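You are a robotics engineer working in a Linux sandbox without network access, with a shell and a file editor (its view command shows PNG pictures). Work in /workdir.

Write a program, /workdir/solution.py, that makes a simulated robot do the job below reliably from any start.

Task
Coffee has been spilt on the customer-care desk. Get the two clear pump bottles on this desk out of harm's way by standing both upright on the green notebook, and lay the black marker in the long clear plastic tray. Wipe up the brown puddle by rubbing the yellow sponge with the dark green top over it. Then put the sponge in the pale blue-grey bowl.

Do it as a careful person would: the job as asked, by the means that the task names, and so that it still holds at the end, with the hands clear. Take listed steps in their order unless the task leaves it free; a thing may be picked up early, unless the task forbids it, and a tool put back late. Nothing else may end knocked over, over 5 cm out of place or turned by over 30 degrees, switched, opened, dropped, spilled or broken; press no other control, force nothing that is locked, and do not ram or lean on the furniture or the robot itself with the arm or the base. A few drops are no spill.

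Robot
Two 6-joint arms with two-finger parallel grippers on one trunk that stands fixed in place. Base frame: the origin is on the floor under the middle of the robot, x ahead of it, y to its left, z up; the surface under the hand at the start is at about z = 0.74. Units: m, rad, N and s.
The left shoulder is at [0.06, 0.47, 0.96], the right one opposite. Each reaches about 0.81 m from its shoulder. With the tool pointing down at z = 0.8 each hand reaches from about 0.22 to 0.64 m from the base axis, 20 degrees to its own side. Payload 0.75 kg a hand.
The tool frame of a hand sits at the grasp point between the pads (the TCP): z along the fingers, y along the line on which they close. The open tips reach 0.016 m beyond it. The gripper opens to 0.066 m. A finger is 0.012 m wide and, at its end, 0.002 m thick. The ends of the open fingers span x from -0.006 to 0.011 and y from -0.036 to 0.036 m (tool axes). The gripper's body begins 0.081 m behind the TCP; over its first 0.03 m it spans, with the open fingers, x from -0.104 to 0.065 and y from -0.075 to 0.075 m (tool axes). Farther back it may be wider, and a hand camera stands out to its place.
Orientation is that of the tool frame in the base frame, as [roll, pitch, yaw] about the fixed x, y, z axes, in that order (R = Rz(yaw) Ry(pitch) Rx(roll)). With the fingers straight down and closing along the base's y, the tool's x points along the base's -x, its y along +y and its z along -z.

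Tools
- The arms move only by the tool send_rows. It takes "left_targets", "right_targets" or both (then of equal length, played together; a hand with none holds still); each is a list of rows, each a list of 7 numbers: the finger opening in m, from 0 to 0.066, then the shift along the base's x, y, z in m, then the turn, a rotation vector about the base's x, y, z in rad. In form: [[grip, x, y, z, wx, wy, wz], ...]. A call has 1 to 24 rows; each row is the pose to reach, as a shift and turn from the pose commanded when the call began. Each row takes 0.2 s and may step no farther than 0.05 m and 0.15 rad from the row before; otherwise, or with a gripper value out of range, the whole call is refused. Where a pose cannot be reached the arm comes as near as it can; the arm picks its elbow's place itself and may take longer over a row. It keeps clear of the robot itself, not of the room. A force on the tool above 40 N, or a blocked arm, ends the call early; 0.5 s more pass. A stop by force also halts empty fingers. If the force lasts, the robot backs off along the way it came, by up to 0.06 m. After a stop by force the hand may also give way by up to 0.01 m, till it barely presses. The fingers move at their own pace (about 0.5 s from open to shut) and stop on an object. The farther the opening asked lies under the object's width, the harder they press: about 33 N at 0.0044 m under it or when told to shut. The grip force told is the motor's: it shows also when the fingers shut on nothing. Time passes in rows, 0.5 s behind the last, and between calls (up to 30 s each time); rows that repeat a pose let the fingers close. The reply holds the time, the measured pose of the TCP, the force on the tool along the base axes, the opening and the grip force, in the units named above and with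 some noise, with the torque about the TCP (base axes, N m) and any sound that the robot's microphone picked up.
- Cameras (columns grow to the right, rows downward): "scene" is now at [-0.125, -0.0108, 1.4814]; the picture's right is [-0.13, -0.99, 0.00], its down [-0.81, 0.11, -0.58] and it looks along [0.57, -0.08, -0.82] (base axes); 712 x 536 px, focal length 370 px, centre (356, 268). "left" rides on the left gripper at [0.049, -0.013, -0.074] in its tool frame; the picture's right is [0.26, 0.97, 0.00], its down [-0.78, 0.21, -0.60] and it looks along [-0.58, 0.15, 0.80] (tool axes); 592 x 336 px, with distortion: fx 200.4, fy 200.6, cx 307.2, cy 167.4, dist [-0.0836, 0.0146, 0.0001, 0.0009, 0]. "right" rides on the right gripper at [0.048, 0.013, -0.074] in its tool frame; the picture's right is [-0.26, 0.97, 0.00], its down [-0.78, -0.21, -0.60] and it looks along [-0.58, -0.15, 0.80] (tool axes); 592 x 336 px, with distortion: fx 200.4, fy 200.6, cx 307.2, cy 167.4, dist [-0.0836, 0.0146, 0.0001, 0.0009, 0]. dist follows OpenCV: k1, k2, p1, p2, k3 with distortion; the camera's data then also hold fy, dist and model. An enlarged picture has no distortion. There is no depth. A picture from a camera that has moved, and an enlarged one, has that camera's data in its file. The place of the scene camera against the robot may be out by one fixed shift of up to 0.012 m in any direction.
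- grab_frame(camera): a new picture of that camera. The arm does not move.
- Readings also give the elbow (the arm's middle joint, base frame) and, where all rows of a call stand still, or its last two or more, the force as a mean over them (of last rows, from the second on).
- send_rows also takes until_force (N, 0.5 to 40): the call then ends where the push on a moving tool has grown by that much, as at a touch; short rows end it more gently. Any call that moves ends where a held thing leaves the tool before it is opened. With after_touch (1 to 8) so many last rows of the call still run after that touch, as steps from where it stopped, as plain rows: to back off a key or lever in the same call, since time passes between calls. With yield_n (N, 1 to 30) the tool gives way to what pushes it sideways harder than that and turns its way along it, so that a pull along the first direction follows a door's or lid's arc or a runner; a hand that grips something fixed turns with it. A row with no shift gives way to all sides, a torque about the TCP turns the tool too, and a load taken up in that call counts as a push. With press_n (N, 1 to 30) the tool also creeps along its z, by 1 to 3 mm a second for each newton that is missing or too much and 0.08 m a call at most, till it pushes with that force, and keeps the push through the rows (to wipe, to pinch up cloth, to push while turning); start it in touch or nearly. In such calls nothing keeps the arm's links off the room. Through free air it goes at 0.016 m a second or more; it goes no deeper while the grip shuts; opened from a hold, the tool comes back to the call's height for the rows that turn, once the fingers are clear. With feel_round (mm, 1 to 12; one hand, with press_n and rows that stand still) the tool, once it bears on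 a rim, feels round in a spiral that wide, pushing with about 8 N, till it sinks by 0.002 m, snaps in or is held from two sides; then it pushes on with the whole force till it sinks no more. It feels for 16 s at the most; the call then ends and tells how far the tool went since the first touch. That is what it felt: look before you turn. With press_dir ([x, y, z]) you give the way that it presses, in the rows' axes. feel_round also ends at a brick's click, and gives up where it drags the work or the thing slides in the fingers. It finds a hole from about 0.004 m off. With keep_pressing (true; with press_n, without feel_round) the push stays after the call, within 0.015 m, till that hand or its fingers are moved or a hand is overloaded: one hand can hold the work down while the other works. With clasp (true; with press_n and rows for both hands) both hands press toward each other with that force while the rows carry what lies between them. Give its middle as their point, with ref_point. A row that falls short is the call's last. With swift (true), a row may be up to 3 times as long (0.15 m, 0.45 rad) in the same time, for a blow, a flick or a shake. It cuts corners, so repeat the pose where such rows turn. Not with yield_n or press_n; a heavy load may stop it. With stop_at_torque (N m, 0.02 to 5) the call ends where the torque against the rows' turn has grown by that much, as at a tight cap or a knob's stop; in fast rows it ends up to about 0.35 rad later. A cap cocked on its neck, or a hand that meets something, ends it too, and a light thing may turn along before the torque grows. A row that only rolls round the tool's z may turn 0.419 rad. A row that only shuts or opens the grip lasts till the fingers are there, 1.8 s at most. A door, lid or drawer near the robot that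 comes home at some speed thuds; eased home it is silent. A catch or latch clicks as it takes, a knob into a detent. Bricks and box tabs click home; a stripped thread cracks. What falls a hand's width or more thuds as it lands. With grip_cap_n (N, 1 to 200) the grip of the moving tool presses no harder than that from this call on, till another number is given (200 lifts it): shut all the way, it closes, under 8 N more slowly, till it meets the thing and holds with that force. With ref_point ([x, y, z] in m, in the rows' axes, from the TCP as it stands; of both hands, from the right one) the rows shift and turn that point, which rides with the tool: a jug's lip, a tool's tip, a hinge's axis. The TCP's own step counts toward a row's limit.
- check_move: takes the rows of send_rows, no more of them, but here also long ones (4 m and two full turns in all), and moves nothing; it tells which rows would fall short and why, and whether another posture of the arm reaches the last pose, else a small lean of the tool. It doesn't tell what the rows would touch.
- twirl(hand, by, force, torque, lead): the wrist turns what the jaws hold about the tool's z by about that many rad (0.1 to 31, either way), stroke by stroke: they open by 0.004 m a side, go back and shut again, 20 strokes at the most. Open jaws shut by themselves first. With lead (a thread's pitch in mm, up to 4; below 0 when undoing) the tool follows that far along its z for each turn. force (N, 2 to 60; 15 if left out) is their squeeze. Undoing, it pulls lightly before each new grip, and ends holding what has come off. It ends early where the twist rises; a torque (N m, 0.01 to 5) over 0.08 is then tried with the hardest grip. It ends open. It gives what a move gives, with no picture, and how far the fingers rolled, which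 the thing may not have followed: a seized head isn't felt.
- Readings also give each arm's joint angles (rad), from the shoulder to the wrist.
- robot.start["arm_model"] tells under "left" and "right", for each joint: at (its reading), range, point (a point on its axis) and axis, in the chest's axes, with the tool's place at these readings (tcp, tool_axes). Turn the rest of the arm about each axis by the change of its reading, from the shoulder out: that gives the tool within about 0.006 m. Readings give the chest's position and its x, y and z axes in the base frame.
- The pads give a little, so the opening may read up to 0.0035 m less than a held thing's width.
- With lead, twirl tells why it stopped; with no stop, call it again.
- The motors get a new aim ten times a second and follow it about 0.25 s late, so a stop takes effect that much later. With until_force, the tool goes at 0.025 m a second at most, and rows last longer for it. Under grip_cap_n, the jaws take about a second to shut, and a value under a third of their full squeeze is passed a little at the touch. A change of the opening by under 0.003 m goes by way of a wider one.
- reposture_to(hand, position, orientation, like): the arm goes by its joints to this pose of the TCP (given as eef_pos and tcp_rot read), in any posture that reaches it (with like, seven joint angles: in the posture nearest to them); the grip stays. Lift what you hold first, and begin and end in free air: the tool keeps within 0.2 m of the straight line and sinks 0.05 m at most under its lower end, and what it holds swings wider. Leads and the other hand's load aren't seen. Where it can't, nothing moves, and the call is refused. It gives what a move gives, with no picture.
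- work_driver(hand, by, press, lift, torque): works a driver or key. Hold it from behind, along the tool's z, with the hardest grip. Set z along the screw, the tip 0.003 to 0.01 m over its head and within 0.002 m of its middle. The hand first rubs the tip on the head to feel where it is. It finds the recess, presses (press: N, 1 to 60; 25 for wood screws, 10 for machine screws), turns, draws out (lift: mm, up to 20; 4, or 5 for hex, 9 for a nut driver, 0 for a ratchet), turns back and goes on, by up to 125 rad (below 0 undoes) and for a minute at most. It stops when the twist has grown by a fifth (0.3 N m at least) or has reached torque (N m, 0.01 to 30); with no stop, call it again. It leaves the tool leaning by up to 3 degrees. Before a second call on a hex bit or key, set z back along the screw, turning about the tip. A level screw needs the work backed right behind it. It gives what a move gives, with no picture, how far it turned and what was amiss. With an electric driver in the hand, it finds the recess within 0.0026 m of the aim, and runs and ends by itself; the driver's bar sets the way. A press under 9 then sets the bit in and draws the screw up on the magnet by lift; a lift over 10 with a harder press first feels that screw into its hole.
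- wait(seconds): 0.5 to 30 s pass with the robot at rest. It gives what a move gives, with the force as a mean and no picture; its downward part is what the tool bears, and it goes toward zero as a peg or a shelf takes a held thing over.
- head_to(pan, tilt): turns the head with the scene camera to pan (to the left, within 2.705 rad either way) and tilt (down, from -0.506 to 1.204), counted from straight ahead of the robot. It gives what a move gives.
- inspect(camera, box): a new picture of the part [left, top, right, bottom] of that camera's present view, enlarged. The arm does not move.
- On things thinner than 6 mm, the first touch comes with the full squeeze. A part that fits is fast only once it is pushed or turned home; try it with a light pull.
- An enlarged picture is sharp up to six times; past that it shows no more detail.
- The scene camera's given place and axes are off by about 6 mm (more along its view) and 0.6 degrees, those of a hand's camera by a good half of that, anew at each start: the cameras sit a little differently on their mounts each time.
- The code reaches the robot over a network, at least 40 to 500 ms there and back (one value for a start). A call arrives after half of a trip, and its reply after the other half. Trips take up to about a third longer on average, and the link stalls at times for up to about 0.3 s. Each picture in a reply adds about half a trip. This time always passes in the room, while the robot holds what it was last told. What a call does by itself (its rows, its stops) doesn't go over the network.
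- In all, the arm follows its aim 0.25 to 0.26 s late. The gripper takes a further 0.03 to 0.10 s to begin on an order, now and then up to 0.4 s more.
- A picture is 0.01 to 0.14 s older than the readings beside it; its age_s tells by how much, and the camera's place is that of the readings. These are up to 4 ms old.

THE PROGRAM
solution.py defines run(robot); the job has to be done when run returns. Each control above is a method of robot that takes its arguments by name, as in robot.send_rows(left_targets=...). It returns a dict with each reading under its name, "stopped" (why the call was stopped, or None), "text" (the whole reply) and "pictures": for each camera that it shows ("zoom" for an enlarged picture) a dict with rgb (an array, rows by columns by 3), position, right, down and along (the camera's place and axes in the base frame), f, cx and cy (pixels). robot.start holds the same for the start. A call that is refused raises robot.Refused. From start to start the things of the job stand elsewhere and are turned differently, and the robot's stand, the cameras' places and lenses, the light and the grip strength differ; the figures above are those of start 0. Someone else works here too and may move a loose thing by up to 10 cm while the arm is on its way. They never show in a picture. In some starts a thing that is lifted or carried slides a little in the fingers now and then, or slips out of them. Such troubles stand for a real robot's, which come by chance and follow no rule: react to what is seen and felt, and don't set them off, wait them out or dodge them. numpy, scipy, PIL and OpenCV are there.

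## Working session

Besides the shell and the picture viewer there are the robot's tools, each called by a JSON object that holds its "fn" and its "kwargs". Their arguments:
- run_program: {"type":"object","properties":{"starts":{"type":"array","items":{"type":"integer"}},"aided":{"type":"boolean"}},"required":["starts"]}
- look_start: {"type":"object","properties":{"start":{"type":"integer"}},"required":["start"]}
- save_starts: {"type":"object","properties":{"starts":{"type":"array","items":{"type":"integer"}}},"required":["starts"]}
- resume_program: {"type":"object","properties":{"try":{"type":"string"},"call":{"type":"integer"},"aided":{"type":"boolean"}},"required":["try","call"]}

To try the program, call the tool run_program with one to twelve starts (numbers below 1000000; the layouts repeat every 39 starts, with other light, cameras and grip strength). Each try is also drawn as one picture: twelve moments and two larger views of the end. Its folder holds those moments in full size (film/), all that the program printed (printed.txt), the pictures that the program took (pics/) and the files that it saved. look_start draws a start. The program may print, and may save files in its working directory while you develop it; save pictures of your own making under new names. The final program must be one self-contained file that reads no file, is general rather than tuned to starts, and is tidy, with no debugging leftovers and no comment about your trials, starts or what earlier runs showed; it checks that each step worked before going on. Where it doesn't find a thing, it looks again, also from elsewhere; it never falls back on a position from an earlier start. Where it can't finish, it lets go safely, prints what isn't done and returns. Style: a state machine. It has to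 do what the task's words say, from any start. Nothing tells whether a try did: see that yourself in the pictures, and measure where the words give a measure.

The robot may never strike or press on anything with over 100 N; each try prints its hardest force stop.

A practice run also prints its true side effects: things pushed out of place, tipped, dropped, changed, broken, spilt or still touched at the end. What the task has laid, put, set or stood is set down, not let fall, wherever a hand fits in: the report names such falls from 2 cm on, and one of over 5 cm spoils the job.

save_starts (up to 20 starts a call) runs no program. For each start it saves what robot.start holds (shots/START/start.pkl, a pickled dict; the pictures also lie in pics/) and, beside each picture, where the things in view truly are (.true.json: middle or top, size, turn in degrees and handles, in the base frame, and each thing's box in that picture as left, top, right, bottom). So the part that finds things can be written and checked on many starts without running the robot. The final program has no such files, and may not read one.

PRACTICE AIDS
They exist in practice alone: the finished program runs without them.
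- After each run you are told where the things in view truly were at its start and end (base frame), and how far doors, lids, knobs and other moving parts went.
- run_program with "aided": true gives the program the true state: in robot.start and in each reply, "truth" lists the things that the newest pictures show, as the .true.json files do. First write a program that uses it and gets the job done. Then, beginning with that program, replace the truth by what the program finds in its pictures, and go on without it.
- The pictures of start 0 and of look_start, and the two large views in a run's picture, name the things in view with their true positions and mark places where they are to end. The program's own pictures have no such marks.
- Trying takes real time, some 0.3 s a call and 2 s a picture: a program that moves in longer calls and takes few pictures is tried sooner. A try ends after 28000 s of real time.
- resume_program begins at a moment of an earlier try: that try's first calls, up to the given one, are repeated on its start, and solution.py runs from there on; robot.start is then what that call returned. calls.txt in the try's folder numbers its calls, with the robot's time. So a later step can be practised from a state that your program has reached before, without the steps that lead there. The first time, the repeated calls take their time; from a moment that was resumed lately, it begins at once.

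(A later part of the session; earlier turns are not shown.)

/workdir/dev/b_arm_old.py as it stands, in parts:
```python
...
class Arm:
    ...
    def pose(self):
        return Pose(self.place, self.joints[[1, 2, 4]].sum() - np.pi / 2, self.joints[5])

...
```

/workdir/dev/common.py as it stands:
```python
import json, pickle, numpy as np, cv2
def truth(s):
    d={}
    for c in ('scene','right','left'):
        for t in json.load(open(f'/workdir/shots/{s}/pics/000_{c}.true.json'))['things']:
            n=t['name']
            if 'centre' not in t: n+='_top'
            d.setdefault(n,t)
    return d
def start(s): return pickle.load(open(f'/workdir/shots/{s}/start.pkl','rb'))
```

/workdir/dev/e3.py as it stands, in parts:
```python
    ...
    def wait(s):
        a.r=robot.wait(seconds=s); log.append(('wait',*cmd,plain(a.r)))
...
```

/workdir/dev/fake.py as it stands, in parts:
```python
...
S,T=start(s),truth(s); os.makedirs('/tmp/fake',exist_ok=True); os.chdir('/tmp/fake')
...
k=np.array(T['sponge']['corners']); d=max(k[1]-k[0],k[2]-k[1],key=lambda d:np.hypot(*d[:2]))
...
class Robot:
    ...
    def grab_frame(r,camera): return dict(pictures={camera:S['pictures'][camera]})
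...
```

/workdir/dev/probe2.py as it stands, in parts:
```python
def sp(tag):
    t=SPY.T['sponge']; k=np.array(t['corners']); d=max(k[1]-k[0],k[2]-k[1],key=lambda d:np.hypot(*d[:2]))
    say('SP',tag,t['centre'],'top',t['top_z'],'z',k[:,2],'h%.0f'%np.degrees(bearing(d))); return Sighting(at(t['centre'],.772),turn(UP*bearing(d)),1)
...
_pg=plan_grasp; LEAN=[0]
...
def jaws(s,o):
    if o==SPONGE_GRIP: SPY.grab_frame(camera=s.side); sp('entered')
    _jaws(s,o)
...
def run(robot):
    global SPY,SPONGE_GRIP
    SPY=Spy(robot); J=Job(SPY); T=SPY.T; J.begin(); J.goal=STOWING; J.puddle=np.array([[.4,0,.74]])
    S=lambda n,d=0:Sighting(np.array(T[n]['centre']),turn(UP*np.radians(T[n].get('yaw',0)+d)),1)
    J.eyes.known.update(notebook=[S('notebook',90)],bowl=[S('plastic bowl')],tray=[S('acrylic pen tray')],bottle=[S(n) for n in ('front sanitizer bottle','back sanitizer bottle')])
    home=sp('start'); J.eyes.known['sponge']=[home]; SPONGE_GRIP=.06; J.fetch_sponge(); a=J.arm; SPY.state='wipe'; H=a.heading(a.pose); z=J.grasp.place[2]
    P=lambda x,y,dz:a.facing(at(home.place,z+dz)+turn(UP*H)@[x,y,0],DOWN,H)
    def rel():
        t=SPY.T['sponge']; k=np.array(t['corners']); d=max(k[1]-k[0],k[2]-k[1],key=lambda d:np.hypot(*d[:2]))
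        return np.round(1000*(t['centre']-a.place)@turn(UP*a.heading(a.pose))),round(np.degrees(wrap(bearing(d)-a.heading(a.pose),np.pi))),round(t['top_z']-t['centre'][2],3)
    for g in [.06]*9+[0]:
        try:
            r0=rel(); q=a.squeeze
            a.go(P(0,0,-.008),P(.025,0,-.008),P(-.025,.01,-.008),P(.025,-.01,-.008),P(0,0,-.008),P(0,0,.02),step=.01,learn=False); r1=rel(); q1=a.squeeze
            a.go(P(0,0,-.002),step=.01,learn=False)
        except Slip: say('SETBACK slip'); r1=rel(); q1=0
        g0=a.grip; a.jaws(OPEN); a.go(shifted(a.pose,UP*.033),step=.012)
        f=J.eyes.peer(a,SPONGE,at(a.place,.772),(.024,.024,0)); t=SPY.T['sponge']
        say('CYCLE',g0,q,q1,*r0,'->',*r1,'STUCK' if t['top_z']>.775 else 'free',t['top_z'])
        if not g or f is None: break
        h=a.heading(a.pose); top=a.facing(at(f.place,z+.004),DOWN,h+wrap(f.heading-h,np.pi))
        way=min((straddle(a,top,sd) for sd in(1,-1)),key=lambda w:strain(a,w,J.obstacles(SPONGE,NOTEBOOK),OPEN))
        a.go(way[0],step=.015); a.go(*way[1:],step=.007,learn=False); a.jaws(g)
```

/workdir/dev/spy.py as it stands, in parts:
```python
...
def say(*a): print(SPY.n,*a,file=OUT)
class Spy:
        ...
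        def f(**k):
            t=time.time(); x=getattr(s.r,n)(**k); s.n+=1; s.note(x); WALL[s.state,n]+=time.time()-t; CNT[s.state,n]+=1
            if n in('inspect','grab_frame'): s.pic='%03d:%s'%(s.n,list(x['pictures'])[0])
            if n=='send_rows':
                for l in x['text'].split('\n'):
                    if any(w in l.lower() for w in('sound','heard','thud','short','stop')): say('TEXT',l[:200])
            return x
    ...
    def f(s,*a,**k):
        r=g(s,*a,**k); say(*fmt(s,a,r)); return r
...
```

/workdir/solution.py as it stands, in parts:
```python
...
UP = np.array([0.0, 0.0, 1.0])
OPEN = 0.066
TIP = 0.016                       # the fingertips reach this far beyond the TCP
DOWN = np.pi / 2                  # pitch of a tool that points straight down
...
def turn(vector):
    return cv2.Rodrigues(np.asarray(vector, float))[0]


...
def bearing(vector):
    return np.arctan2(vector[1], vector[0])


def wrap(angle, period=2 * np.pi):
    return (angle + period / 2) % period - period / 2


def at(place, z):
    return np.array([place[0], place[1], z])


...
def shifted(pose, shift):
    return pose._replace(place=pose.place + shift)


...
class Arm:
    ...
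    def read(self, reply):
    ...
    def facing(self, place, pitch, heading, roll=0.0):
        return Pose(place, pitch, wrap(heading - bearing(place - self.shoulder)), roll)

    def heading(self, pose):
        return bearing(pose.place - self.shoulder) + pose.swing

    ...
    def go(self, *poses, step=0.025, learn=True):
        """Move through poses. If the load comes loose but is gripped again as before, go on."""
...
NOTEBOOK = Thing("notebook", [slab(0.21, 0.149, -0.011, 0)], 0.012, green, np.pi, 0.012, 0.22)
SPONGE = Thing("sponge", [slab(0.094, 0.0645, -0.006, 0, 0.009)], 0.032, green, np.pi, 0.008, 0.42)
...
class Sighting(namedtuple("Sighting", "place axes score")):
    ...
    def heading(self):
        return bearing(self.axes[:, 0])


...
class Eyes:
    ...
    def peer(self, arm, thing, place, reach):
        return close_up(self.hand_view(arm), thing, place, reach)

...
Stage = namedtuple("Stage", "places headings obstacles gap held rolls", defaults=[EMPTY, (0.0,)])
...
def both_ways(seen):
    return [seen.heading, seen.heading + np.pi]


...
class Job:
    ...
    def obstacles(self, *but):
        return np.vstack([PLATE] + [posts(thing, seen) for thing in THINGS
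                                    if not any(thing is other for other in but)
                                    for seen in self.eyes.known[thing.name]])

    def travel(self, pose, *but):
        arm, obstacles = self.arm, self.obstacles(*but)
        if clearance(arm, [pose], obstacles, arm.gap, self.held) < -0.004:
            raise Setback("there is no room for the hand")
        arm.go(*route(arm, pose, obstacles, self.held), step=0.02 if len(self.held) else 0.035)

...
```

```bash
cd /workdir/dev; python - <<'EOF'
s=open('/workdir/dev/probe2.py').read()
i=s.index("    home=sp('start')")
s=s[:i]+'''    home=sp('start'); J.eyes.known['sponge']=[home]
    _,a,p=_pg(J.arms,[Stage([at(home.place,z) for z in (.768,.83)],both_ways(home),J.obstacles(SPONGE,NOTEBOOK),OPEN)]); J.arm=a; H=a.heading(p); SPY.state='wipe'
    J.travel(a.facing(at(home.place,.82),DOWN,H)); sg=-np.sign(p.swing)
    def rel():
        t=SPY.T['sponge']; k=np.array(t['corners']); d=max(k[1]-k[0],k[2]-k[1],key=lambda d:np.hypot(*d[:2]))
        return '%s %d %d q%.1f'%(np.round(1000*(t['centre']-a.place)@turn(UP*a.heading(a.pose))).astype(int),round(np.degrees(wrap(bearing(d)-a.heading(a.pose),np.pi))),round(1000*(t['top_z']-t['centre'][2])),a.squeeze)
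    for v in [(0,.048,.012,.022,0),(0,.048,.02,.022,0),(0,.036,.016,.01,0),(1.571,.06,.014,.026,0),(1.571,.06,.022,.026,0),(1.571,.045,.018,.012,0),(.785,.066,.022,.02,1),(.785,.066,.022,.012,1)]:
        yaw,wide,depth,shut,corner=v; f=J.eyes.peer(a,SPONGE,at(SPY.T['sponge']['centre'],.772),(.024,.024,0))
        if f is None or SPY.T['sponge']['top_z']>.79: break
        h0=H+wrap(f.heading-H,np.pi); h=h0+yaw*sg; off=turn(UP*h0)@[.0477-.019,sg*(.0327-.019),0]*corner; a.grip=wide; z=f.place[2]+TIP-depth
        a.go(a.facing(f.place+off+UP*.03,DOWN,h)); a.go(a.facing(at(f.place+off,z),DOWN,h),step=.007,learn=False); z1=a.place[2]; r0=rel(); a.jaws(shut); r1=rel()
        P=lambda x,y,dz:a.facing(at(home.place+off,z1+dz)+turn(UP*H)@[x,y,0],DOWN,H+yaw*sg); r2=r3='-'
        try:
            a.go(shifted(a.pose,UP*.03),step=.01); r2=rel()
            if SPY.T['sponge']['centre'][2]>.764:
                a.go(P(0,0,.03),P(0,0,-.005),P(.025,0,-.005),P(-.025,.01,-.005),P(.025,-.01,-.005),P(0,0,-.005),P(0,0,.03),step=.01,learn=False); SPY.wait(seconds=3); r3=rel()
                a.go(P(0,0,.002),step=.01,learn=False)
        except Slip: r3+='slip'
        a.jaws(wide); a.go(a.pose._replace(place=at(a.place,.805)),step=.012); SPY.grab_frame(camera=a.side)
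        say('CYCLE',v,'in %.0f'%(1000*(f.place[2]+TIP-z1)),'|',r1,'|',r2,'|',r3,'|',SPY.T['sponge']['top_z'])
'''
open('/workdir/dev/probe5.py','w').write(s)
EOF
cat src/*.py spy.py probe5.py > ../solution.py; python fake.py 3 2>&1 | tail -3; grep -c CYCLE /tmp/fake/out.txt
```

```text
ok 52 moves 118 s
8
```

{"fn": "run_program", "kwargs": {"starts": [2,3], "aided": true}}

```text
start 2: the program ran to its end; ended at 133 s after 75 calls; force stops 0; side effects: sponge tipped; picture: runs/022_start2/film.png
truly, at the start (base frame, m): front sanitizer bottle middle [0.546, 0.078, 0.835], turned 77.0 degrees; notebook middle [0.363, 0.242, 0.746], turned 35.0 degrees; back sanitizer bottle middle [0.574, -0.08, 0.831], turned -122.0 degrees; marker middle [0.48, -0.233, 0.749], turned -180.0 degrees; acrylic pen tray top [0.402, -0.33, 0.743], turned 180.0 degrees; sponge middle [0.31, 0.016, 0.756]; plastic bowl middle [0.342, -0.167, 0.768], turned 8.0 degrees; back sanitizer bottle pump middle [0.572, -0.084, 0.942], slid to -0.0 (shut 0.0, open 0.013); acrylic pen tray middle [0.402, -0.33, 0.764], turned 180.0 degrees; marker cap middle [0.479, -0.281, 0.75], turned -180.0 degrees; mug middle [0.59, 0.73, 0.787], turned 20.0 degrees; front sanitizer bottle pump middle [0.548, 0.074, 0.95], slid to -0.0 (shut 0.0, open 0.013); control key middle [0.591, -0.334, 0.754], slid to 0.0 (shut 0.0, open 0.003); caps key middle [0.616, -0.306, 0.756], slid to 0.0 (shut 0.0, open 0.003); shift key middle [0.609, -0.324, 0.755], slid to 0.0 (shut 0.0, open 0.003); tab key middle [0.625, -0.289, 0.757], slid to 0.0 (shut 0.0, open 0.003)
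truly, at the end (base frame, m): front sanitizer bottle middle [0.546, 0.078, 0.835], turned 77.0 degrees; notebook middle [0.363, 0.242, 0.746], turned 35.0 degrees; back sanitizer bottle middle [0.574, -0.08, 0.831], turned -122.0 degrees; marker middle [0.48, -0.233, 0.749], turned -180.0 degrees; acrylic pen tray top [0.402, -0.33, 0.743], turned 180.0 degrees; sponge middle [0.33, -0.006, 0.788]; plastic bowl middle [0.342, -0.167, 0.768], turned 8.0 degrees; front sanitizer bottle pump middle [0.548, 0.074, 0.95], slid to -0.0 (shut 0.0, open 0.013); back sanitizer bottle pump middle [0.572, -0.084, 0.942], slid to -0.0 (shut 0.0, open 0.013); marker cap middle [0.479, -0.281, 0.75], turned -180.0 degrees; acrylic pen tray middle [0.402, -0.33, 0.764], turned 180.0 degrees; extension card middle [0.56, 0.26, 0.74], turned -94.0 degrees; control key middle [0.591, -0.334, 0.754], slid to 0.0 (shut 0.0, open 0.003); shift key middle [0.609, -0.324, 0.755], slid to 0.0 (shut 0.0, open 0.003); plastic fork middle [0.686, -0.212, 0.744], turned 138.0 degrees
truly, parts that move: back sanitizer bottle pump slides from 0 (shut) to 13 (open) mm: -0 at the start, -0 to -0 on the way, -0 at the end; front sanitizer bottle pump slides from 0 (shut) to 13 (open) mm: -0 at the start, -0 to -0 on the way, -0 at the end; control key slides from 0 (shut) to 3 (open) mm: 0 at the start, 0 to 0 on the way, 0 at the end; caps key slides from 0 (shut) to 3 (open) mm: 0 at the start, 0 to 0 on the way, 0 at the end; shift key slides from 0 (shut) to 3 (open) mm: 0 at the start, 0 to 0 on the way, 0 at the end; tab key slides from 0 (shut) to 3 (open) mm: 0 at the start, 0 to 0 on the way, 0 at the end; tick key slides from 0 (shut) to 3 (open) mm: 0 at the start, 0 to 0 on the way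, 0 at the end; escape key slides from 0 (shut) to 3 (open) mm: 0 at the start, 0 to 0 on the way, 0 at the end

start 3: the program ran to its end; ended at 136 s after 77 calls; force stops 0; side effects: sponge tipped; picture: runs/022_start3/film.png
truly, at the start (base frame, m): front sanitizer bottle middle [0.559, -0.025, 0.835], turned -22.0 degrees; notebook middle [0.352, 0.15, 0.746], turned -32.0 degrees; back sanitizer bottle middle [0.658, -0.102, 0.831], turned 111.0 degrees; marker middle [0.48, -0.333, 0.749], turned -180.0 degrees; acrylic pen tray top [0.402, -0.43, 0.743], turned 180.0 degrees; sponge middle [0.303, -0.072, 0.756]; plastic bowl middle [0.349, -0.262, 0.768], turned 168.0 degrees; front sanitizer bottle pump middle [0.555, -0.027, 0.95], slid to -0.0 (shut 0.0, open 0.013); extension card middle [0.56, 0.16, 0.74], turned -94.0 degrees; acrylic pen tray middle [0.402, -0.43, 0.764], turned 180.0 degrees; back sanitizer bottle pump middle [0.656, -0.098, 0.942], slid to -0.0 (shut 0.0, open 0.013); marker cap middle [0.479, -0.381, 0.75], turned -180.0 degrees; ticket card middle [0.57, 0.32, 0.74], turned -87.0 degrees; control key middle [0.591, -0.434, 0.754], slid to 0.0 (shut 0.0, open 0.003); caps key middle [0.616, -0.406, 0.756], slid to 0.0 (shut 0.0, open 0.003); shift key middle [0.609, -0.424, 0.755], slid to 0.0 (shut 0.0, open 0.003)
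truly, at the end (base frame, m): front sanitizer bottle middle [0.559, -0.025, 0.835], turned -22.0 degrees; notebook middle [0.352, 0.15, 0.746], turned -32.0 degrees; back sanitizer bottle middle [0.658, -0.102, 0.831], turned 111.0 degrees; marker middle [0.48, -0.333, 0.749], turned -180.0 degrees; acrylic pen tray top [0.402, -0.43, 0.743], turned 180.0 degrees; sponge middle [0.298, -0.081, 0.773]; plastic bowl middle [0.349, -0.262, 0.768], turned 168.0 degrees; front sanitizer bottle pump middle [0.555, -0.027, 0.95], slid to -0.0 (shut 0.0, open 0.013); extension card middle [0.56, 0.16, 0.74], turned -94.0 degrees; marker cap middle [0.479, -0.381, 0.75], turned -180.0 degrees; back sanitizer bottle pump middle [0.656, -0.098, 0.942], slid to -0.0 (shut 0.0, open 0.013); acrylic pen tray middle [0.402, -0.43, 0.764], turned 180.0 degrees; mug middle [0.59, 0.63, 0.787], turned 20.0 degrees; plastic fork middle [0.686, -0.312, 0.744], turned 138.0 degrees
truly, parts that move: front sanitizer bottle pump slides from 0 (shut) to 13 (open) mm: -0 at the start, -0 to -0 on the way, -0 at the end; back sanitizer bottle pump slides from 0 (shut) to 13 (open) mm: -0 at the start, -0 to -0 on the way, -0 at the end; control key slides from 0 (shut) to 3 (open) mm: 0 at the start, 0 to 0 on the way, 0 at the end; caps key slides from 0 (shut) to 3 (open) mm: 0 at the start, 0 to 0 on the way, 0 at the end; shift key slides from 0 (shut) to 3 (open) mm: 0 at the start, 0 to 0 on the way, 0 at the end; tab key slides from 0 (shut) to 3 (open) mm: 0 at the start, 0 to 0 on the way, 0 at the end; function key slides from 0 (shut) to 3 (open) mm: 0 at the start, 0 to 0 on the way, 0 at the end; alt key slides from 0 (shut) to 3 (open) mm: 0 at the start, 0 to 0 on the way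, 0 at the end
```

```bash
cd /workdir/runs; for s in 2 3; do echo == $s $(grep "left the tool" 022_start$s/out.txt | cut -d' ' -f1); grep -E "CYCLE|SETB" 022_start$s/out.txt | tr -s ' ' | sed 's/CYCLE//' | cut -c1-200; done
```

```text
== 2 12 21 29 38 47 48 57
16  (0, 0.048, 0.012, 0.022, 0) in 5 | [ 5 -7 -27] 0 18 q3.7 | - | -slip | 0.772
25  (0, 0.048, 0.02, 0.022, 0) in 9 | [ 3 -7 -23] 0 21 q4.6 | - | -slip | 0.772
34  (0, 0.036, 0.016, 0.01, 0) in 7 | [ 2 -3 -26] 1 18 q2.9 | [ 3 -1 -54] 0 16 q0.1 | - | 0.772
43  (1.571, 0.06, 0.014, 0.026, 0) in 5 | [ 9 4 -25] 89 21 q3.6 | [ 9 5 -52] 90 16 q0.0 | - | 0.772
53  (1.571, 0.06, 0.022, 0.026, 0) in 9 | [ 4 3 -27] 90 19 q1.7 | [ 4 11 -51] 89 16 q0.0 | - | 0.772
62  (1.571, 0.045, 0.018, 0.012, 0) in 7 | [ 4 3 -25] 90 17 q0.1 | [ 4 5 -51] 89 16 q0.0 | - | 0.772
74  (0.785, 0.066, 0.022, 0.02, 1) in 17 | [-18 5 17] 20 51 q9.6 | [-17 6 16] 20 52 q9.2 | [-19 7 17] -46 51 q8.5 | 0.835
== 3 12 21 23 32 41 49 58 59
17  (0, 0.048, 0.012, 0.022, 0) in 6 | [ 0 -11 -23] 3 19 q3.3 | [ 1 -14 -50] 3 16 q0.0 | - | 0.772
27  (0, 0.048, 0.02, 0.022, 0) in 11 | [ 3 -12 -19] 4 19 q4.1 | - | -slip | 0.772
36  (0, 0.036, 0.016, 0.01, 0) in 8 | [ 2 -14 -22] 3 17 q3.7 | - | -slip | 0.772
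45  (1.571, 0.06, 0.014, 0.026, 0) in 6 | [-11 -1 -23] -86 20 q4.6 | - | -slip | 0.772
54  (1.571, 0.06, 0.022, 0.026, 0) in 11 | [-12 1 -21] -87 22 q4.3 | [-10 2 -46] -88 16 q0.1 | - | 0.772
64  (1.571, 0.045, 0.018, 0.012, 0) in 7 | [-12 2 -23] -87 18 q2.4 | [-12 5 -50] -88 16 q0.0 | - | 0.772
76  (0.785, 0.066, 0.022, 0.02, 1) in 20 | [-35 7 8] -39 33 q7.6 | [-37 6 8] -31 34 q7.4 | [-38 6 7] -31 34 q6.9 | 0.805
```

```bash
cd /workdir/dev && wc -l src/*.py && cat src/a_head.py src/b_arm.py
```

```text
   63 src/a_head.py
  202 src/b_arm.py
  264 src/c_see.py
  113 src/d_eyes.py
  209 src/e_plan.py
  371 src/f_job.py
 1222 total
"""Clear the customer-care desk and wipe up the coffee.

A state machine stands both pump bottles on the notebook, lays the marker in
the tray, wipes the puddle with the sponge and puts the sponge in the bowl.
The head camera finds the things and checks every step; the hand cameras guide
the last centimetres, since the arms' readings are only roughly true.
"""
from collections import Counter, namedtuple
from contextlib import suppress

import cv2
import numpy as np
from scipy.ndimage import map_coordinates
from scipy.spatial import KDTree
from scipy.spatial.transform import Rotation

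DESK = 0.74
UP = np.array([0.0, 0.0, 1.0])
OPEN = 0.066
TIP = 0.016                       # the fingertips reach this far beyond the TCP
DOWN = np.pi / 2                  # pitch of a tool that points straight down


class Setback(Exception):
    """A step did not work out; the state machine decides how to go on."""


class Slip(Setback):
    """A held thing has come loose."""


def turn(vector):
    return cv2.Rodrigues(np.asarray(vector, float))[0]


def turn_vector(matrix):
    return Rotation.from_matrix(matrix).as_rotvec()


def unit(vectors):
    return vectors / np.linalg.norm(vectors, axis=-1, keepdims=True)


def level(angle):
    return np.array([np.cos(angle), np.sin(angle), 0.0])


def bearing(vector):
    return np.arctan2(vector[1], vector[0])


def wrap(angle, period=2 * np.pi):
    return (angle + period / 2) % period - period / 2


def at(place, z):
    return np.array([place[0], place[1], z])


def apart(a, b):
    return np.hypot(a[0] - b[0], a[1] - b[1])


# ---------------------------------------------------------------- the arms

# pitch: how far the fingers point down; swing: how far their heading is turned from
# the line that leads out from the shoulder; roll: how far they lean to the side.
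Pose = namedtuple("Pose", "place pitch swing roll", defaults=[0.0, 0.0])


def shifted(pose, shift):
    return pose._replace(place=pose.place + shift)


def lined(poses, step):
    """The straight ways through these poses in short steps, without the first pose."""
    path = []
    for a, b in zip(poses, poses[1:]):
        count = int(max(np.linalg.norm(b.place - a.place), abs(b.pitch - a.pitch) / 4,
                        abs(b.swing - a.swing) / 5, abs(b.roll - a.roll) / 4) / step) + 1
        path += [Pose(*(u + (v - u) * k / count for u, v in zip(a, b))) for k in range(1, count + 1)]
    return path


class Arm:
    """One arm and its gripper.

    The joints stick, so each is aimed beyond its goal by a lead that depends
    on its load and direction and is learnt from every free move.
    """

    UPPER, CRANK, FORE, HAND = 0.30585, 0.196, 0.3, 0.1998
    TOOL = np.array([[0.0, 0.0, 1.0], [0.0, 1.0, 0.0], [-1.0, 0.0, 0.0]])
    LEAD = np.array([[-2.3, -11, 0, 0, -5.5, -3], [2.3, 1, 1, 0, 0.5, 3]]) * 1e-3
    LEAD_PER_NM = np.array([[0, -3.5, -3, 0, 0, 0], [0, -0.7, 0, 0, 0, 0]]) * 1e-3

    def __init__(self, robot, side):
        self.robot, self.side = robot, side
        outward = 1 if side == "left" else -1
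        self.shoulder = np.array([0.06, 0.47 * outward, 0.96])
        self.rest = Pose(np.array([0.33, 0.52 * outward, 1.08]), DOWN)
        self.learnt = np.zeros((2, 6))
        self.grip, self.load = OPEN, 0.0
        self.adrift = False
        self.read(robot.start)
        self.infer_aim()

    def read(self, reply):
        def value(name):
            return np.array(reply[f"{self.side}_{name}"])
        self.place, self.angles, self.posture = value("eef_pos"), value("tcp_rot"), value("joint angles")
        self.axes = Rotation.from_euler("xyz", self.angles).as_matrix()
        self.gap, self.squeeze = float(value("finger_gap")), float(value("gripper_force"))
        ahead, roll = unit(np.cross(self.axes[:, 1], UP)), np.arcsin(self.axes[2, 1])
        pitch = np.arctan2(-self.axes[:, 0] @ ahead, self.axes[:, 2] @ ahead)
        pose = self.facing(self.place, pitch, bearing(ahead), roll if abs(roll) > 0.1 else 0.0)
        straight = pose.pitch < 1.0 and abs(pose.swing) < 0.1
        self.pose = pose._replace(swing=0.0) if straight else pose

    def facing(self, place, pitch, heading, roll=0.0):
        return Pose(place, pitch, wrap(heading - bearing(place - self.shoulder)), roll)

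    def heading(self, pose):
        return bearing(pose.place - self.shoulder) + pose.swing

    def tool(self, pose):
        return turn(UP * self.heading(pose)) @ turn([pose.roll, 0, 0]) @ turn([0, pose.pitch, 0]) @ self.TOOL

    def wrist(self, pose):
        """The wrist's place from the shoulder."""
        return pose.place - self.HAND * self.tool(pose)[:, 2] - self.shoulder

    def stretch(self, pose):
        return np.linalg.norm(self.wrist(pose))

    def forward(self, q):
        """Place and axes of the tool at these joint angles."""
        waist = turn(UP * q[0])
        fore = waist @ turn([0, q[1] + q[2] - np.pi / 2, 0])
        axes = fore @ turn([q[3], 0, 0]) @ turn([0, q[4], 0]) @ turn([q[5], 0, 0]) @ self.TOOL
        upper = waist @ [np.sin(q[1] + self.CRANK), 0, np.cos(q[1] + self.CRANK)]
        place = self.shoulder + self.UPPER * upper + self.FORE * fore[:, 0] + self.HAND * axes[:, 2]
        return place, axes

    def inverse(self, pose):
        wrist, a, b = self.wrist(pose), self.UPPER, self.FORE
        span = np.clip(np.linalg.norm(wrist), 0.1, 0.6)
        lean = (np.arctan2(np.hypot(*wrist[:2]), wrist[2])
                - np.arccos((a * a + span * span - b * b) / (2 * a * span)))
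        bend = np.pi - np.arccos((a * a + b * b - span * span) / (2 * a * b))
        fore = turn(UP * bearing(wrist)) @ turn([0, lean + bend - np.pi / 2, 0])
        rest = fore.T @ self.tool(pose) @ self.TOOL.T
        twist = wrap(np.arctan2(rest[1, 0], -rest[2, 0]), np.pi)
        rest = turn([-twist, 0, 0]) @ rest
        return np.array([bearing(wrist), lean - self.CRANK, bend + self.CRANK, twist,
                         np.arctan2(-rest[2, 0], rest[0, 0]), np.arctan2(-rest[1, 2], rest[1, 1])])

    def leads(self, q):
        """How far beyond its goal each joint is aimed, going down (row 0) and up (row 1)."""
        upper, fore = np.sin(q[1] + self.CRANK), np.sin(q[1] + q[2])
        hand = fore * np.cos(q[4]) + np.cos(q[1] + q[2]) * np.sin(q[4]) * np.cos(q[3])
        torque = np.zeros(6)
        torque[4] = (0.9 + self.load * self.HAND) * hand
        torque[2] = (4.5 + self.load * self.FORE) * fore + torque[4]
        torque[1] = (7.9 + self.load * self.UPPER) * upper + torque[2]
        return self.LEAD + self.LEAD_PER_NM * torque + self.learnt

    def anchor(self):
        """Command the present pose outright, so that the aim is known."""
        self.aim = self.place, self.axes
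        self.read(self.robot.reposture_to(hand=self.side, position=self.place.tolist(),
                                          orientation=self.angles.tolist(), like=self.posture.tolist()))

    def infer_aim(self):
        """Reckon the aim from where the arm rests, as a stop leaves it unknown."""
        q = self.inverse(self.pose)
        place, axes = self.forward(q + self.leads(q).mean(0))
        self.aim = place, axes @ self.tool(self.pose).T @ self.axes

    def play(self, aims):
        """Send tool poses as rows, split so as to keep within a row's limits."""
        poses, last = [], self.aim
        for place, axes in aims:
            shift, twist = place - last[0], turn_vector(axes @ last[1].T)
            parts = int(max(np.linalg.norm(shift) / 0.049, np.linalg.norm(twist) / 0.145)) + 1
            poses += [(last[0] + shift * k / parts, turn(twist * k / parts) @ last[1])
                      for k in range(1, parts + 1)]
            last = poses[-1]
        for first in range(0, len(poses), 24):
            batch = poses[first:first + 24]
            rows = [np.r_[self.grip, place - self.aim[0], turn_vector(axes @ self.aim[1].T)].tolist()
                    for place, axes in batch]
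            reply = self.robot.send_rows(**{f"{self.side}_targets": rows})
            self.read(reply)
            self.aim = batch[-1]
            if reply["stopped"]:
                self.adrift = True
                self.infer_aim()
                raise (Slip if "left the tool" in reply["stopped"] else Setback)(reply["stopped"])

    def follow(self, path, learn):
        """Run through joint angles, then slacken so that the arm stays where it is."""
        start = reached = self.inverse(self.pose)
        way, aims = np.zeros(6), []
        for q in path:
            step = np.where(abs(q - reached) > 0.0015, q - reached, 0.0)
            way = np.where(step != 0, np.sign(step), way)
            low, high = self.leads(q)
            lead = (low + high) / 2 + way * (high - low) / 2
            if not aims:
                aims.append(reached + lead)
            reached = reached + step
            aims.append(reached + lead)
        aims += [aims[-1]] * 2 + [reached + self.leads(reached).mean(0)]
        self.play([self.forward(q) for q in aims])
        if learn and self.adrift:
            self.adrift = False
            self.infer_aim()
        elif learn:
            end = self.inverse(self.pose)
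            miss = np.clip(reached - end, -0.012, 0.012) * np.where(abs(end - start) < 0.0015, 1.0, 0.4)
            for j in (0, 1, 2, 4):
                self.learnt[int(way[j] > 0), j] += miss[j] * abs(way[j])
            self.learnt = np.clip(self.learnt, -0.025, 0.025)

    def go(self, *poses, step=0.025, learn=True):
        """Move through poses. If the load comes loose but is gripped again as before, go on."""
        if max(self.stretch(pose) for pose in poses) > 0.597:
            raise Setback(f"the {self.side} arm cannot reach there")
        path, gap = lined([self.pose, *poses], step), self.gap
        for _ in range(len(path) + 8):
            with suppress(Slip):
                return self.follow([self.inverse(pose) for pose in path], learn)
            self.jaws(self.grip)
            if self.squeeze < 0.6 or self.gap < gap - 0.005:
                break
            path = path[np.argmin([np.linalg.norm(pose.place - self.place) for pose in path]):]
        raise Slip("the load has slipped")

    def settle(self, pose, within=0.002):
        """Go to a pose and correct until the reading is near enough."""
        for _ in range(4):
            self.go(pose, step=0.01)
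            if np.linalg.norm(self.place - pose.place) < within:
                break

    def lower(self, pose, lowest, give=0.004):
        """Sink from a pose until something holds the tool up; tell whether it does."""
        height, held = pose.place[2], False
        while height > lowest and not held:
            height, before = max(height - 0.005, lowest), self.place[2]
            self.go(pose._replace(place=at(pose.place, height)), step=0.005, learn=False)
            held = self.place[2] - height > give and before - self.place[2] < 0.003
        self.go(self.pose, learn=False)
        return held

    def jaws(self, opening):
        """Set the fingers; if their hold comes loose meanwhile, set them again."""
        self.grip = opening
        for _ in range(10):
            with suppress(Slip):
                return self.play([self.aim] * 2)
        raise Slip("the fingers get no hold")
```

```bash
cd /workdir/dev && cat src/f_job.py
```

```text
# ---------------------------------------------------------------- the job

BOTTLES, MARKING, WIPING, STOWING = GOALS = (
    "standing both bottles on the notebook", "laying the marker in the tray",
    "wiping up the puddle", "putting the sponge in the bowl")
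TRIES = {BOTTLES: 8, MARKING: 6, WIPING: 6, STOWING: 5}
MOST_WIPES = 5
SPONGE_GRIP = 0.038


class Job:
    """The state machine: each state does one step and returns the next state."""

    def __init__(self, robot):
        self.robot = robot
        self.arms = [Arm(robot, "left"), Arm(robot, "right")]
        self.eyes = Eyes(robot)
        self.goal, self.tries = BOTTLES, Counter()
        self.held = EMPTY
        self.grasp = self.collar = self.puddle = self.stains = None
        self.sag = 0.0
        self.wipes = 0

    def run(self):
        state = self.begin
        while state:
            try:
                state = state()
            except (Setback, self.robot.Refused) as trouble:
                print(f"Setback in {state.__name__}: {trouble}")
                self.tries["setbacks"] += 1
                if self.tries["setbacks"] > 16:
                    state = self.give_up
                else:
                    state = self.recover

    # ------------------------------------------------------------ helpers

    def obstacles(self, *but):
        return np.vstack([PLATE] + [posts(thing, seen) for thing in THINGS
                                    if not any(thing is other for other in but)
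                                    for seen in self.eyes.known[thing.name]])

    def travel(self, pose, *but):
        arm, obstacles = self.arm, self.obstacles(*but)
        if clearance(arm, [pose], obstacles, arm.gap, self.held) < -0.004:
            raise Setback("there is no room for the hand")
        arm.go(*route(arm, pose, obstacles, self.held), step=0.02 if len(self.held) else 0.035)

    def park(self):
        for arm in self.arms:
            if np.linalg.norm(arm.place - arm.rest.place) > 0.03:
                self.arm, arm.grip = arm, OPEN
                self.travel(arm.rest)

    def view_from_hands(self):
        """Views of the desk from above, for what the head cannot see."""
        tiles = []
        for arm in self.arms:
            self.arm = arm
            self.travel(Pose(arm.rest.place * [1.2, 0.45, 1], np.radians(50)))
            tiles.append((self.eyes.hand_view(arm), arm.place * [1.2, 0.6, 1]))
            self.park()
        return tiles

    def home_in(self, thing, place, reach):
        seen = self.eyes.peer(self.arm, thing, place, reach)
        if seen is None:
            raise Setback(f"the hand does not see the {thing.name} where it was")
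        return seen

    def check_grip(self, thing, narrowest, widest):
        if not narrowest < self.arm.gap < widest or self.arm.squeeze < 0.6:
            raise Setback(f"the fingers do not hold the {thing.name}")

    def let_go(self, opening, back):
        """Open the fingers and draw them back along their length."""
        arm = self.arm
        self.held, arm.load = EMPTY, 0.0
        arm.go(arm.pose, learn=False)
        arm.jaws(opening)
        arm.go(within_reach(arm, shifted(arm.pose, -back * arm.axes[:, 2])), step=0.012)

    # ------------------------------------------------------------ deciding

    def begin(self):
        for arm in self.arms:
            self.eyes.hand_view(arm)
            arm.anchor()
            arm.go(within_reach(arm, arm.pose._replace(place=at(arm.place, 1.08))), arm.rest)
        return self.survey

    def survey(self):
        """Find everything with the hands clear, if need be from several places."""
        self.park()
        missing, tiles = THINGS, []
        for pan in (0.0, 0.35, -0.35):
            tiles += self.eyes.look(pan)
            missing = [thing for thing in missing if not self.eyes.find(thing, tiles)]
            if self.puddle is None:
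                patches = [puddle_in(view, tile, 0.3) for view, tile in tiles]
                self.puddle = max((wet - self.eyes.shift for wet in patches if wet is not None),
                                  key=len, default=None)
            if not missing and self.puddle is not None:
                return self.decide
        tiles += self.view_from_hands()
        missing = [thing.name for thing in missing if not self.eyes.find(thing, tiles, 0.6)]
        if missing or self.puddle is None:
            self.tries["setbacks"] += 4
            raise Setback(f"not to be seen: {', '.join(missing) or 'puddle'}")
        return self.decide

    def decide(self):
        """Take up the first goal that is not met."""
        if self.bottles()[0]:
            self.goal, state = BOTTLES, self.fetch_bottle
        elif not self.marker_in_tray():
            self.goal, state = MARKING, self.fetch_marker
        elif self.needs_wiping():
            self.goal, state = WIPING, self.fetch_sponge
        elif apart(self.eyes[SPONGE].place, self.eyes[BOWL].place) > 0.03:
            self.goal, state = STOWING, self.fetch_sponge
        else:
            return self.finish
        self.tries[self.goal] += 1
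        return state if self.tries[self.goal] <= TRIES[self.goal] else self.give_up

    @property
    def wet(self):
        return self.puddle + self.eyes.shift

    def bottles(self, skip=0):
        """The collars of the bottles that wait on the desk and of those on the notebook."""
        waiting, standing = [], []
        for seen in self.eyes.known[PUMP.name][skip:]:
            ray = seen.place - self.eyes.whole.eye
            raised = seen.place + ray * NOTEBOOK.height / ray[2]
            if inset(self.eyes[NOTEBOOK], raised) > 0.025:
                standing.append(raised)
            else:
                waiting.append(seen.place)
        return waiting, standing

    def marker_in_tray(self):
        marker, tray = self.eyes[MARKER], self.eyes[TRAY]
        along, across, _ = abs((marker.place - tray.place) @ tray.axes)
        return along < 0.06 and across < 0.022 and abs(wrap(marker.heading - tray.heading, np.pi)) < 0.35

    def needs_wiping(self):
        if self.wipes:
            self.stains = self.eyes.stains(self.wet) - self.eyes.shift
        return self.wipes == 0 or (len(self.stains) > 12 and self.wipes < MOST_WIPES)

    def recover(self):
        """Set down whatever is held, right where it is, and draw the hand back."""
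        arm = self.arm
        if len(self.held) and arm.gap > 0.006:
            arm.lower(arm.pose, self.grasp.place[2] - 0.005)
        self.let_go(max(arm.grip, min(arm.gap + 0.035, OPEN)), 0.07 if arm.place[2] < 1 else 0)
        return self.survey

    def give_up(self):
        if len(self.held):
            with suppress(Setback, self.robot.Refused):
                self.recover()
        print("Not done:", "; ".join(GOALS[GOALS.index(self.goal):]))

    def finish(self):
        print(f"Not done: {WIPING}" if len(self.stains) > 12 else "The job is done.")

    # ------------------------------------------------------------ the bottles

    def plan_haul(self, waiting, standing, grip=None):
        return plan_bottles(self.arms, waiting, standing, self.eyes[NOTEBOOK], self.obstacles(PUMP, NOTEBOOK),
                            [self.wet.mean(0), self.eyes[SPONGE].place], grip)

    def fetch_bottle(self):
        """Close in on a bottle's collar, guided by the hand's camera, and grip it."""
        haul = self.plan_haul(*self.bottles())
        arm = self.arm = haul.arm
        self.eyes.known[PUMP.name].sort(key=lambda seen: apart(seen.place, haul.source))

        def before(collar, back):
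            outward = level(bearing(collar - arm.shoulder))
            return Pose(collar + UP * 0.004 - outward * (back + 0.001), haul.pitch)

        self.travel(within_reach(arm, shifted(before(haul.source, 0.085), UP * 0.11)))
        if all(seen.score < 0.2 for seen in search(self.eyes.hand_view(arm), PUMP, haul.source, 0.042)):
            raise Setback("the bottle is no longer there")
        arm.go(shifted(before(haul.source, 0.075), UP * 0.02))
        arm.go(before(haul.source, 0.06), step=0.012)
        collar = self.home_in(PUMP, haul.source, (0.036, 0.036, 0.021)).place
        for back in (0.025, 0, 0, 0):
            arm.settle(before(collar, back), 0.004 if back else 0.002)
            collar = self.home_in(PUMP, collar, (0.015, 0.015, 0.009)).place
            if np.linalg.norm(arm.place - before(collar, 0).place) < 0.003:
                break
        self.eyes.agree(PUMP, collar)
        self.grasp, self.collar, self.sag = arm.pose, collar - arm.place, 0.0
        arm.jaws(0.0)
        self.check_grip(PUMP, 0.025, 0.037)
        self.held, arm.load = HELD_BOTTLE, 3.0
        return self.carry_bottle

    def watch_bottle(self):
        """See how far the bottle has sunk in the fingers."""
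        arm = self.arm
        self.check_grip(PUMP, 0.007, 0.04)
        seen = self.eyes.peer(arm, PUMP, arm.place + self.collar - UP * 0.018, (0.009, 0.009, 0.03))
        if seen:
            self.sag = max((arm.place + self.collar - seen.place)[2], 0.0)
        elif arm.gap < 0.025:
            self.sag = max(self.sag, 0.035)

    def bear_bottle(self, place):
        """Take the bottle to a place, keeping its foot just higher than the notebook."""
        for _ in range(3):
            sag = self.sag
            self.arm.go(self.grasp._replace(place=at(place, self.grasp.place[2] + 0.029 + sag)), step=0.01)
            self.watch_bottle()
            if self.sag < sag + 0.005:
                break

    def carry_bottle(self):
        """Carry the bottle in short legs, as it may slide, till it hangs over the notebook."""
        arm = self.arm
        self.bear_bottle(arm.place)
        self.eyes.moved(PUMP, 1)
        self.eyes.moved(NOTEBOOK)
        for _ in range(3):
            waiting, standing = self.bottles(skip=1)
            spot = self.plan_haul([arm.place] + waiting, standing, (arm, self.grasp.pitch)).spot
            start, end = (self.grasp._replace(place=at(place, arm.place[2])) for place in (arm.place, spot))
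            _, way = carry_way(arm, start, end, with_bottles(self.obstacles(PUMP, NOTEBOOK), waiting + standing))
            for pose in lined(way, 0.045):
                self.bear_bottle(pose.place)
            if not self.eyes.moved(NOTEBOOK):
                break
        return self.stand_bottle

    def stand_bottle(self):
        arm = self.arm
        standing = self.grasp.place[2] + NOTEBOOK.height + self.sag
        arm.lower(self.grasp._replace(place=at(arm.place, standing + 0.012)), standing - 0.02, give=0.003)
        self.eyes[PUMP] = self.eyes[PUMP]._replace(place=arm.place + self.collar)
        self.let_go(OPEN, 0.08)
        return self.survey

    # ------------------------------------------------------------ the marker

    def over_tray(self):
        tray = self.eyes[TRAY]
        return Stage([at(tray.place, 0.825)], both_ways(tray), self.obstacles(MARKER, TRAY), 0.02,
                     rolls=np.radians([0, 12, -12, 20, -20, 28, -28]))

    def fetch_marker(self):
        """Grip the marker by its middle, with the fingertips just off the desk."""
        marker = self.eyes[MARKER]
        pick = Stage([at(marker.place, z) for z in (0.76, 0.83)], both_ways(marker), self.obstacles(MARKER), 0.04)
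        _, arm, pose = plan_grasp(self.arms, [pick, self.over_tray()])
        self.arm, arm.grip, heading = arm, 0.04, arm.heading(pose)
        self.travel(arm.facing(at(marker.place, 0.85) - 0.02 * level(heading), pose.pitch, heading))
        seen = self.home_in(MARKER, marker.place, (0.04, 0.04, 0))
        for height in (0.815, 0.79):
            heading += wrap(seen.heading - heading, np.pi)
            arm.settle(arm.facing(at(seen.place, height), pose.pitch, heading), 0.004)
            seen = self.home_in(MARKER, seen.place, (0.015, 0.015, 0))
        self.eyes.agree(MARKER, at(seen.place, marker.place[2]))
        arm.lower(arm.facing(seen.place + UP * 0.02, pose.pitch, heading), 0.735, give=0.003)
        arm.go(shifted(arm.pose, UP * 0.0015), learn=False)
        self.grasp = arm.pose
        arm.jaws(0.0)
        self.check_grip(MARKER, 0.011, 0.025)
        self.held = HELD_MARKER
        return self.lay_marker

    def bring(self, thing, vessel, stage):
        """Take a held thing over a vessel, following the vessel if it is moved."""
        self.eyes.moved(vessel)
        for _ in range(3):
            _, pose = best_facing(self.arm, self.grasp.pitch, stage())
            self.travel(pose, thing)
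            if not self.eyes.moved(vessel):
                break
        return pose

    def lay_marker(self):
        """Lower the marker as deep into the tray as the fingers can still open."""
        arm, desk = self.arm, self.grasp.place[2]
        arm.go(shifted(arm.pose, UP * 0.02), step=0.01)
        pose = self.bring(MARKER, TRAY, self.over_tray)
        self.check_grip(MARKER, 0.011, 0.025)
        arm.settle(pose._replace(place=at(pose.place, desk + 0.055)))
        arm.lower(pose._replace(place=at(pose.place, desk + 0.038)), desk + 0.016 + 0.015 * abs(pose.roll))
        opening = arm.gap + 0.0055
        for _ in range(4):
            arm.jaws(opening)
            if arm.gap > opening - 0.0025 or arm.squeeze < 2:
                break
            arm.go(shifted(arm.pose, UP * 0.004), learn=False)
        self.eyes[MARKER] = self.eyes[TRAY]
        self.let_go(opening, 0.07)
        return self.survey

    # ------------------------------------------------------------ the sponge

    def over_puddle(self):
        places = [at(self.wet.mean(0) + 0.025 * level(way), 0.766) for way in ANY_WAY[::4]]
        return Stage(places, ANY_WAY, self.obstacles(SPONGE, NOTEBOOK), SPONGE_GRIP, HELD_SPONGE)

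    def over_bowl(self):
        places = [at(self.eyes[BOWL].place, z) for z in (0.845, 0.772)]
        return Stage(places, ANY_WAY, self.obstacles(SPONGE, BOWL), OPEN)

    def fetch_sponge(self):
        """Work the open fingers over the sponge, which only just fits between them, and grip it."""
        sponge = self.eyes[SPONGE]
        pick = Stage([at(sponge.place, z) for z in (0.768, 0.83)], both_ways(sponge),
                     self.obstacles(SPONGE, NOTEBOOK), OPEN)
        _, arm, pose = plan_grasp(self.arms, [pick, self.over_bowl()] + [self.over_puddle()] * (self.goal == WIPING))
        self.arm, heading = arm, arm.heading(pose)
        self.travel(arm.facing(at(sponge.place, 0.86) - 0.01 * level(heading), pose.pitch, heading))
        seen = self.home_in(SPONGE, sponge.place, (0.04, 0.04, 0))
        for height in (0.045, 0.03):
            heading += wrap(seen.heading - heading, np.pi)
            arm.settle(arm.facing(seen.place + UP * height, pose.pitch, heading), 0.004)
            seen = self.home_in(SPONGE, seen.place, (0.016, 0.016, 0))
        self.eyes.agree(SPONGE, at(seen.place, sponge.place[2]))
        top = arm.facing(seen.place, pose.pitch, heading + wrap(seen.heading - heading, np.pi))
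        way = min((straddle(arm, top, side) for side in (1, -1)),
                  key=lambda way: strain(arm, way, pick.obstacles, OPEN))
        arm.settle(way[0])
        arm.go(*way[1:], step=0.005, learn=False)
        self.grasp = arm.pose
        arm.jaws(SPONGE_GRIP)
        self.check_grip(SPONGE, 0.03, 0.064)
        self.held = HELD_SPONGE
        arm.go(shifted(arm.pose, UP * 0.025), step=0.01)
        return self.wipe if self.goal == WIPING else self.stow_sponge

    def wipe(self):
        """Press the sponge on the desk and rub it to and fro over all that is wet."""
        arm, desk = self.arm, self.grasp.place[2]
        wet = self.stains + self.eyes.shift if self.wipes else self.wet
        _, pose = best_facing(arm, self.grasp.pitch, self.over_puddle())
        middle = arm.facing(at(self.wet.mean(0), desk), pose.pitch, arm.heading(pose))
        strokes = plan_strokes(arm, middle, wet, self.obstacles(SPONGE))
        self.travel(shifted(strokes[0], UP * 0.025), SPONGE)
        arm.lower(shifted(strokes[0], UP * 0.012), desk - 0.018, give=0.003)
        press = UP * (arm.place[2] - 0.005 - desk)
        arm.go(*[shifted(pose, press) for pose in strokes], step=0.01, learn=False)
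        arm.go(shifted(arm.pose, UP * 0.025), step=0.01, learn=False)
        self.wipes += 1
        return self.stow_sponge

    def stow_sponge(self):
        """Take the sponge over the bowl and, if the desk is clean, set it down inside."""
        desk = self.grasp.place[2]
        pose = self.bring(SPONGE, BOWL, self.over_bowl)
        self.eyes.hand_view(self.arm)
        if self.needs_wiping():
            return self.wipe
        self.arm.lower(pose._replace(place=at(pose.place, desk + 0.02)), desk - 0.012, give=0.003)
        self.eyes[SPONGE] = self.eyes[BOWL]
        self.let_go(OPEN, 0.08)
        return self.survey


def run(robot):
    Job(robot).run()
```

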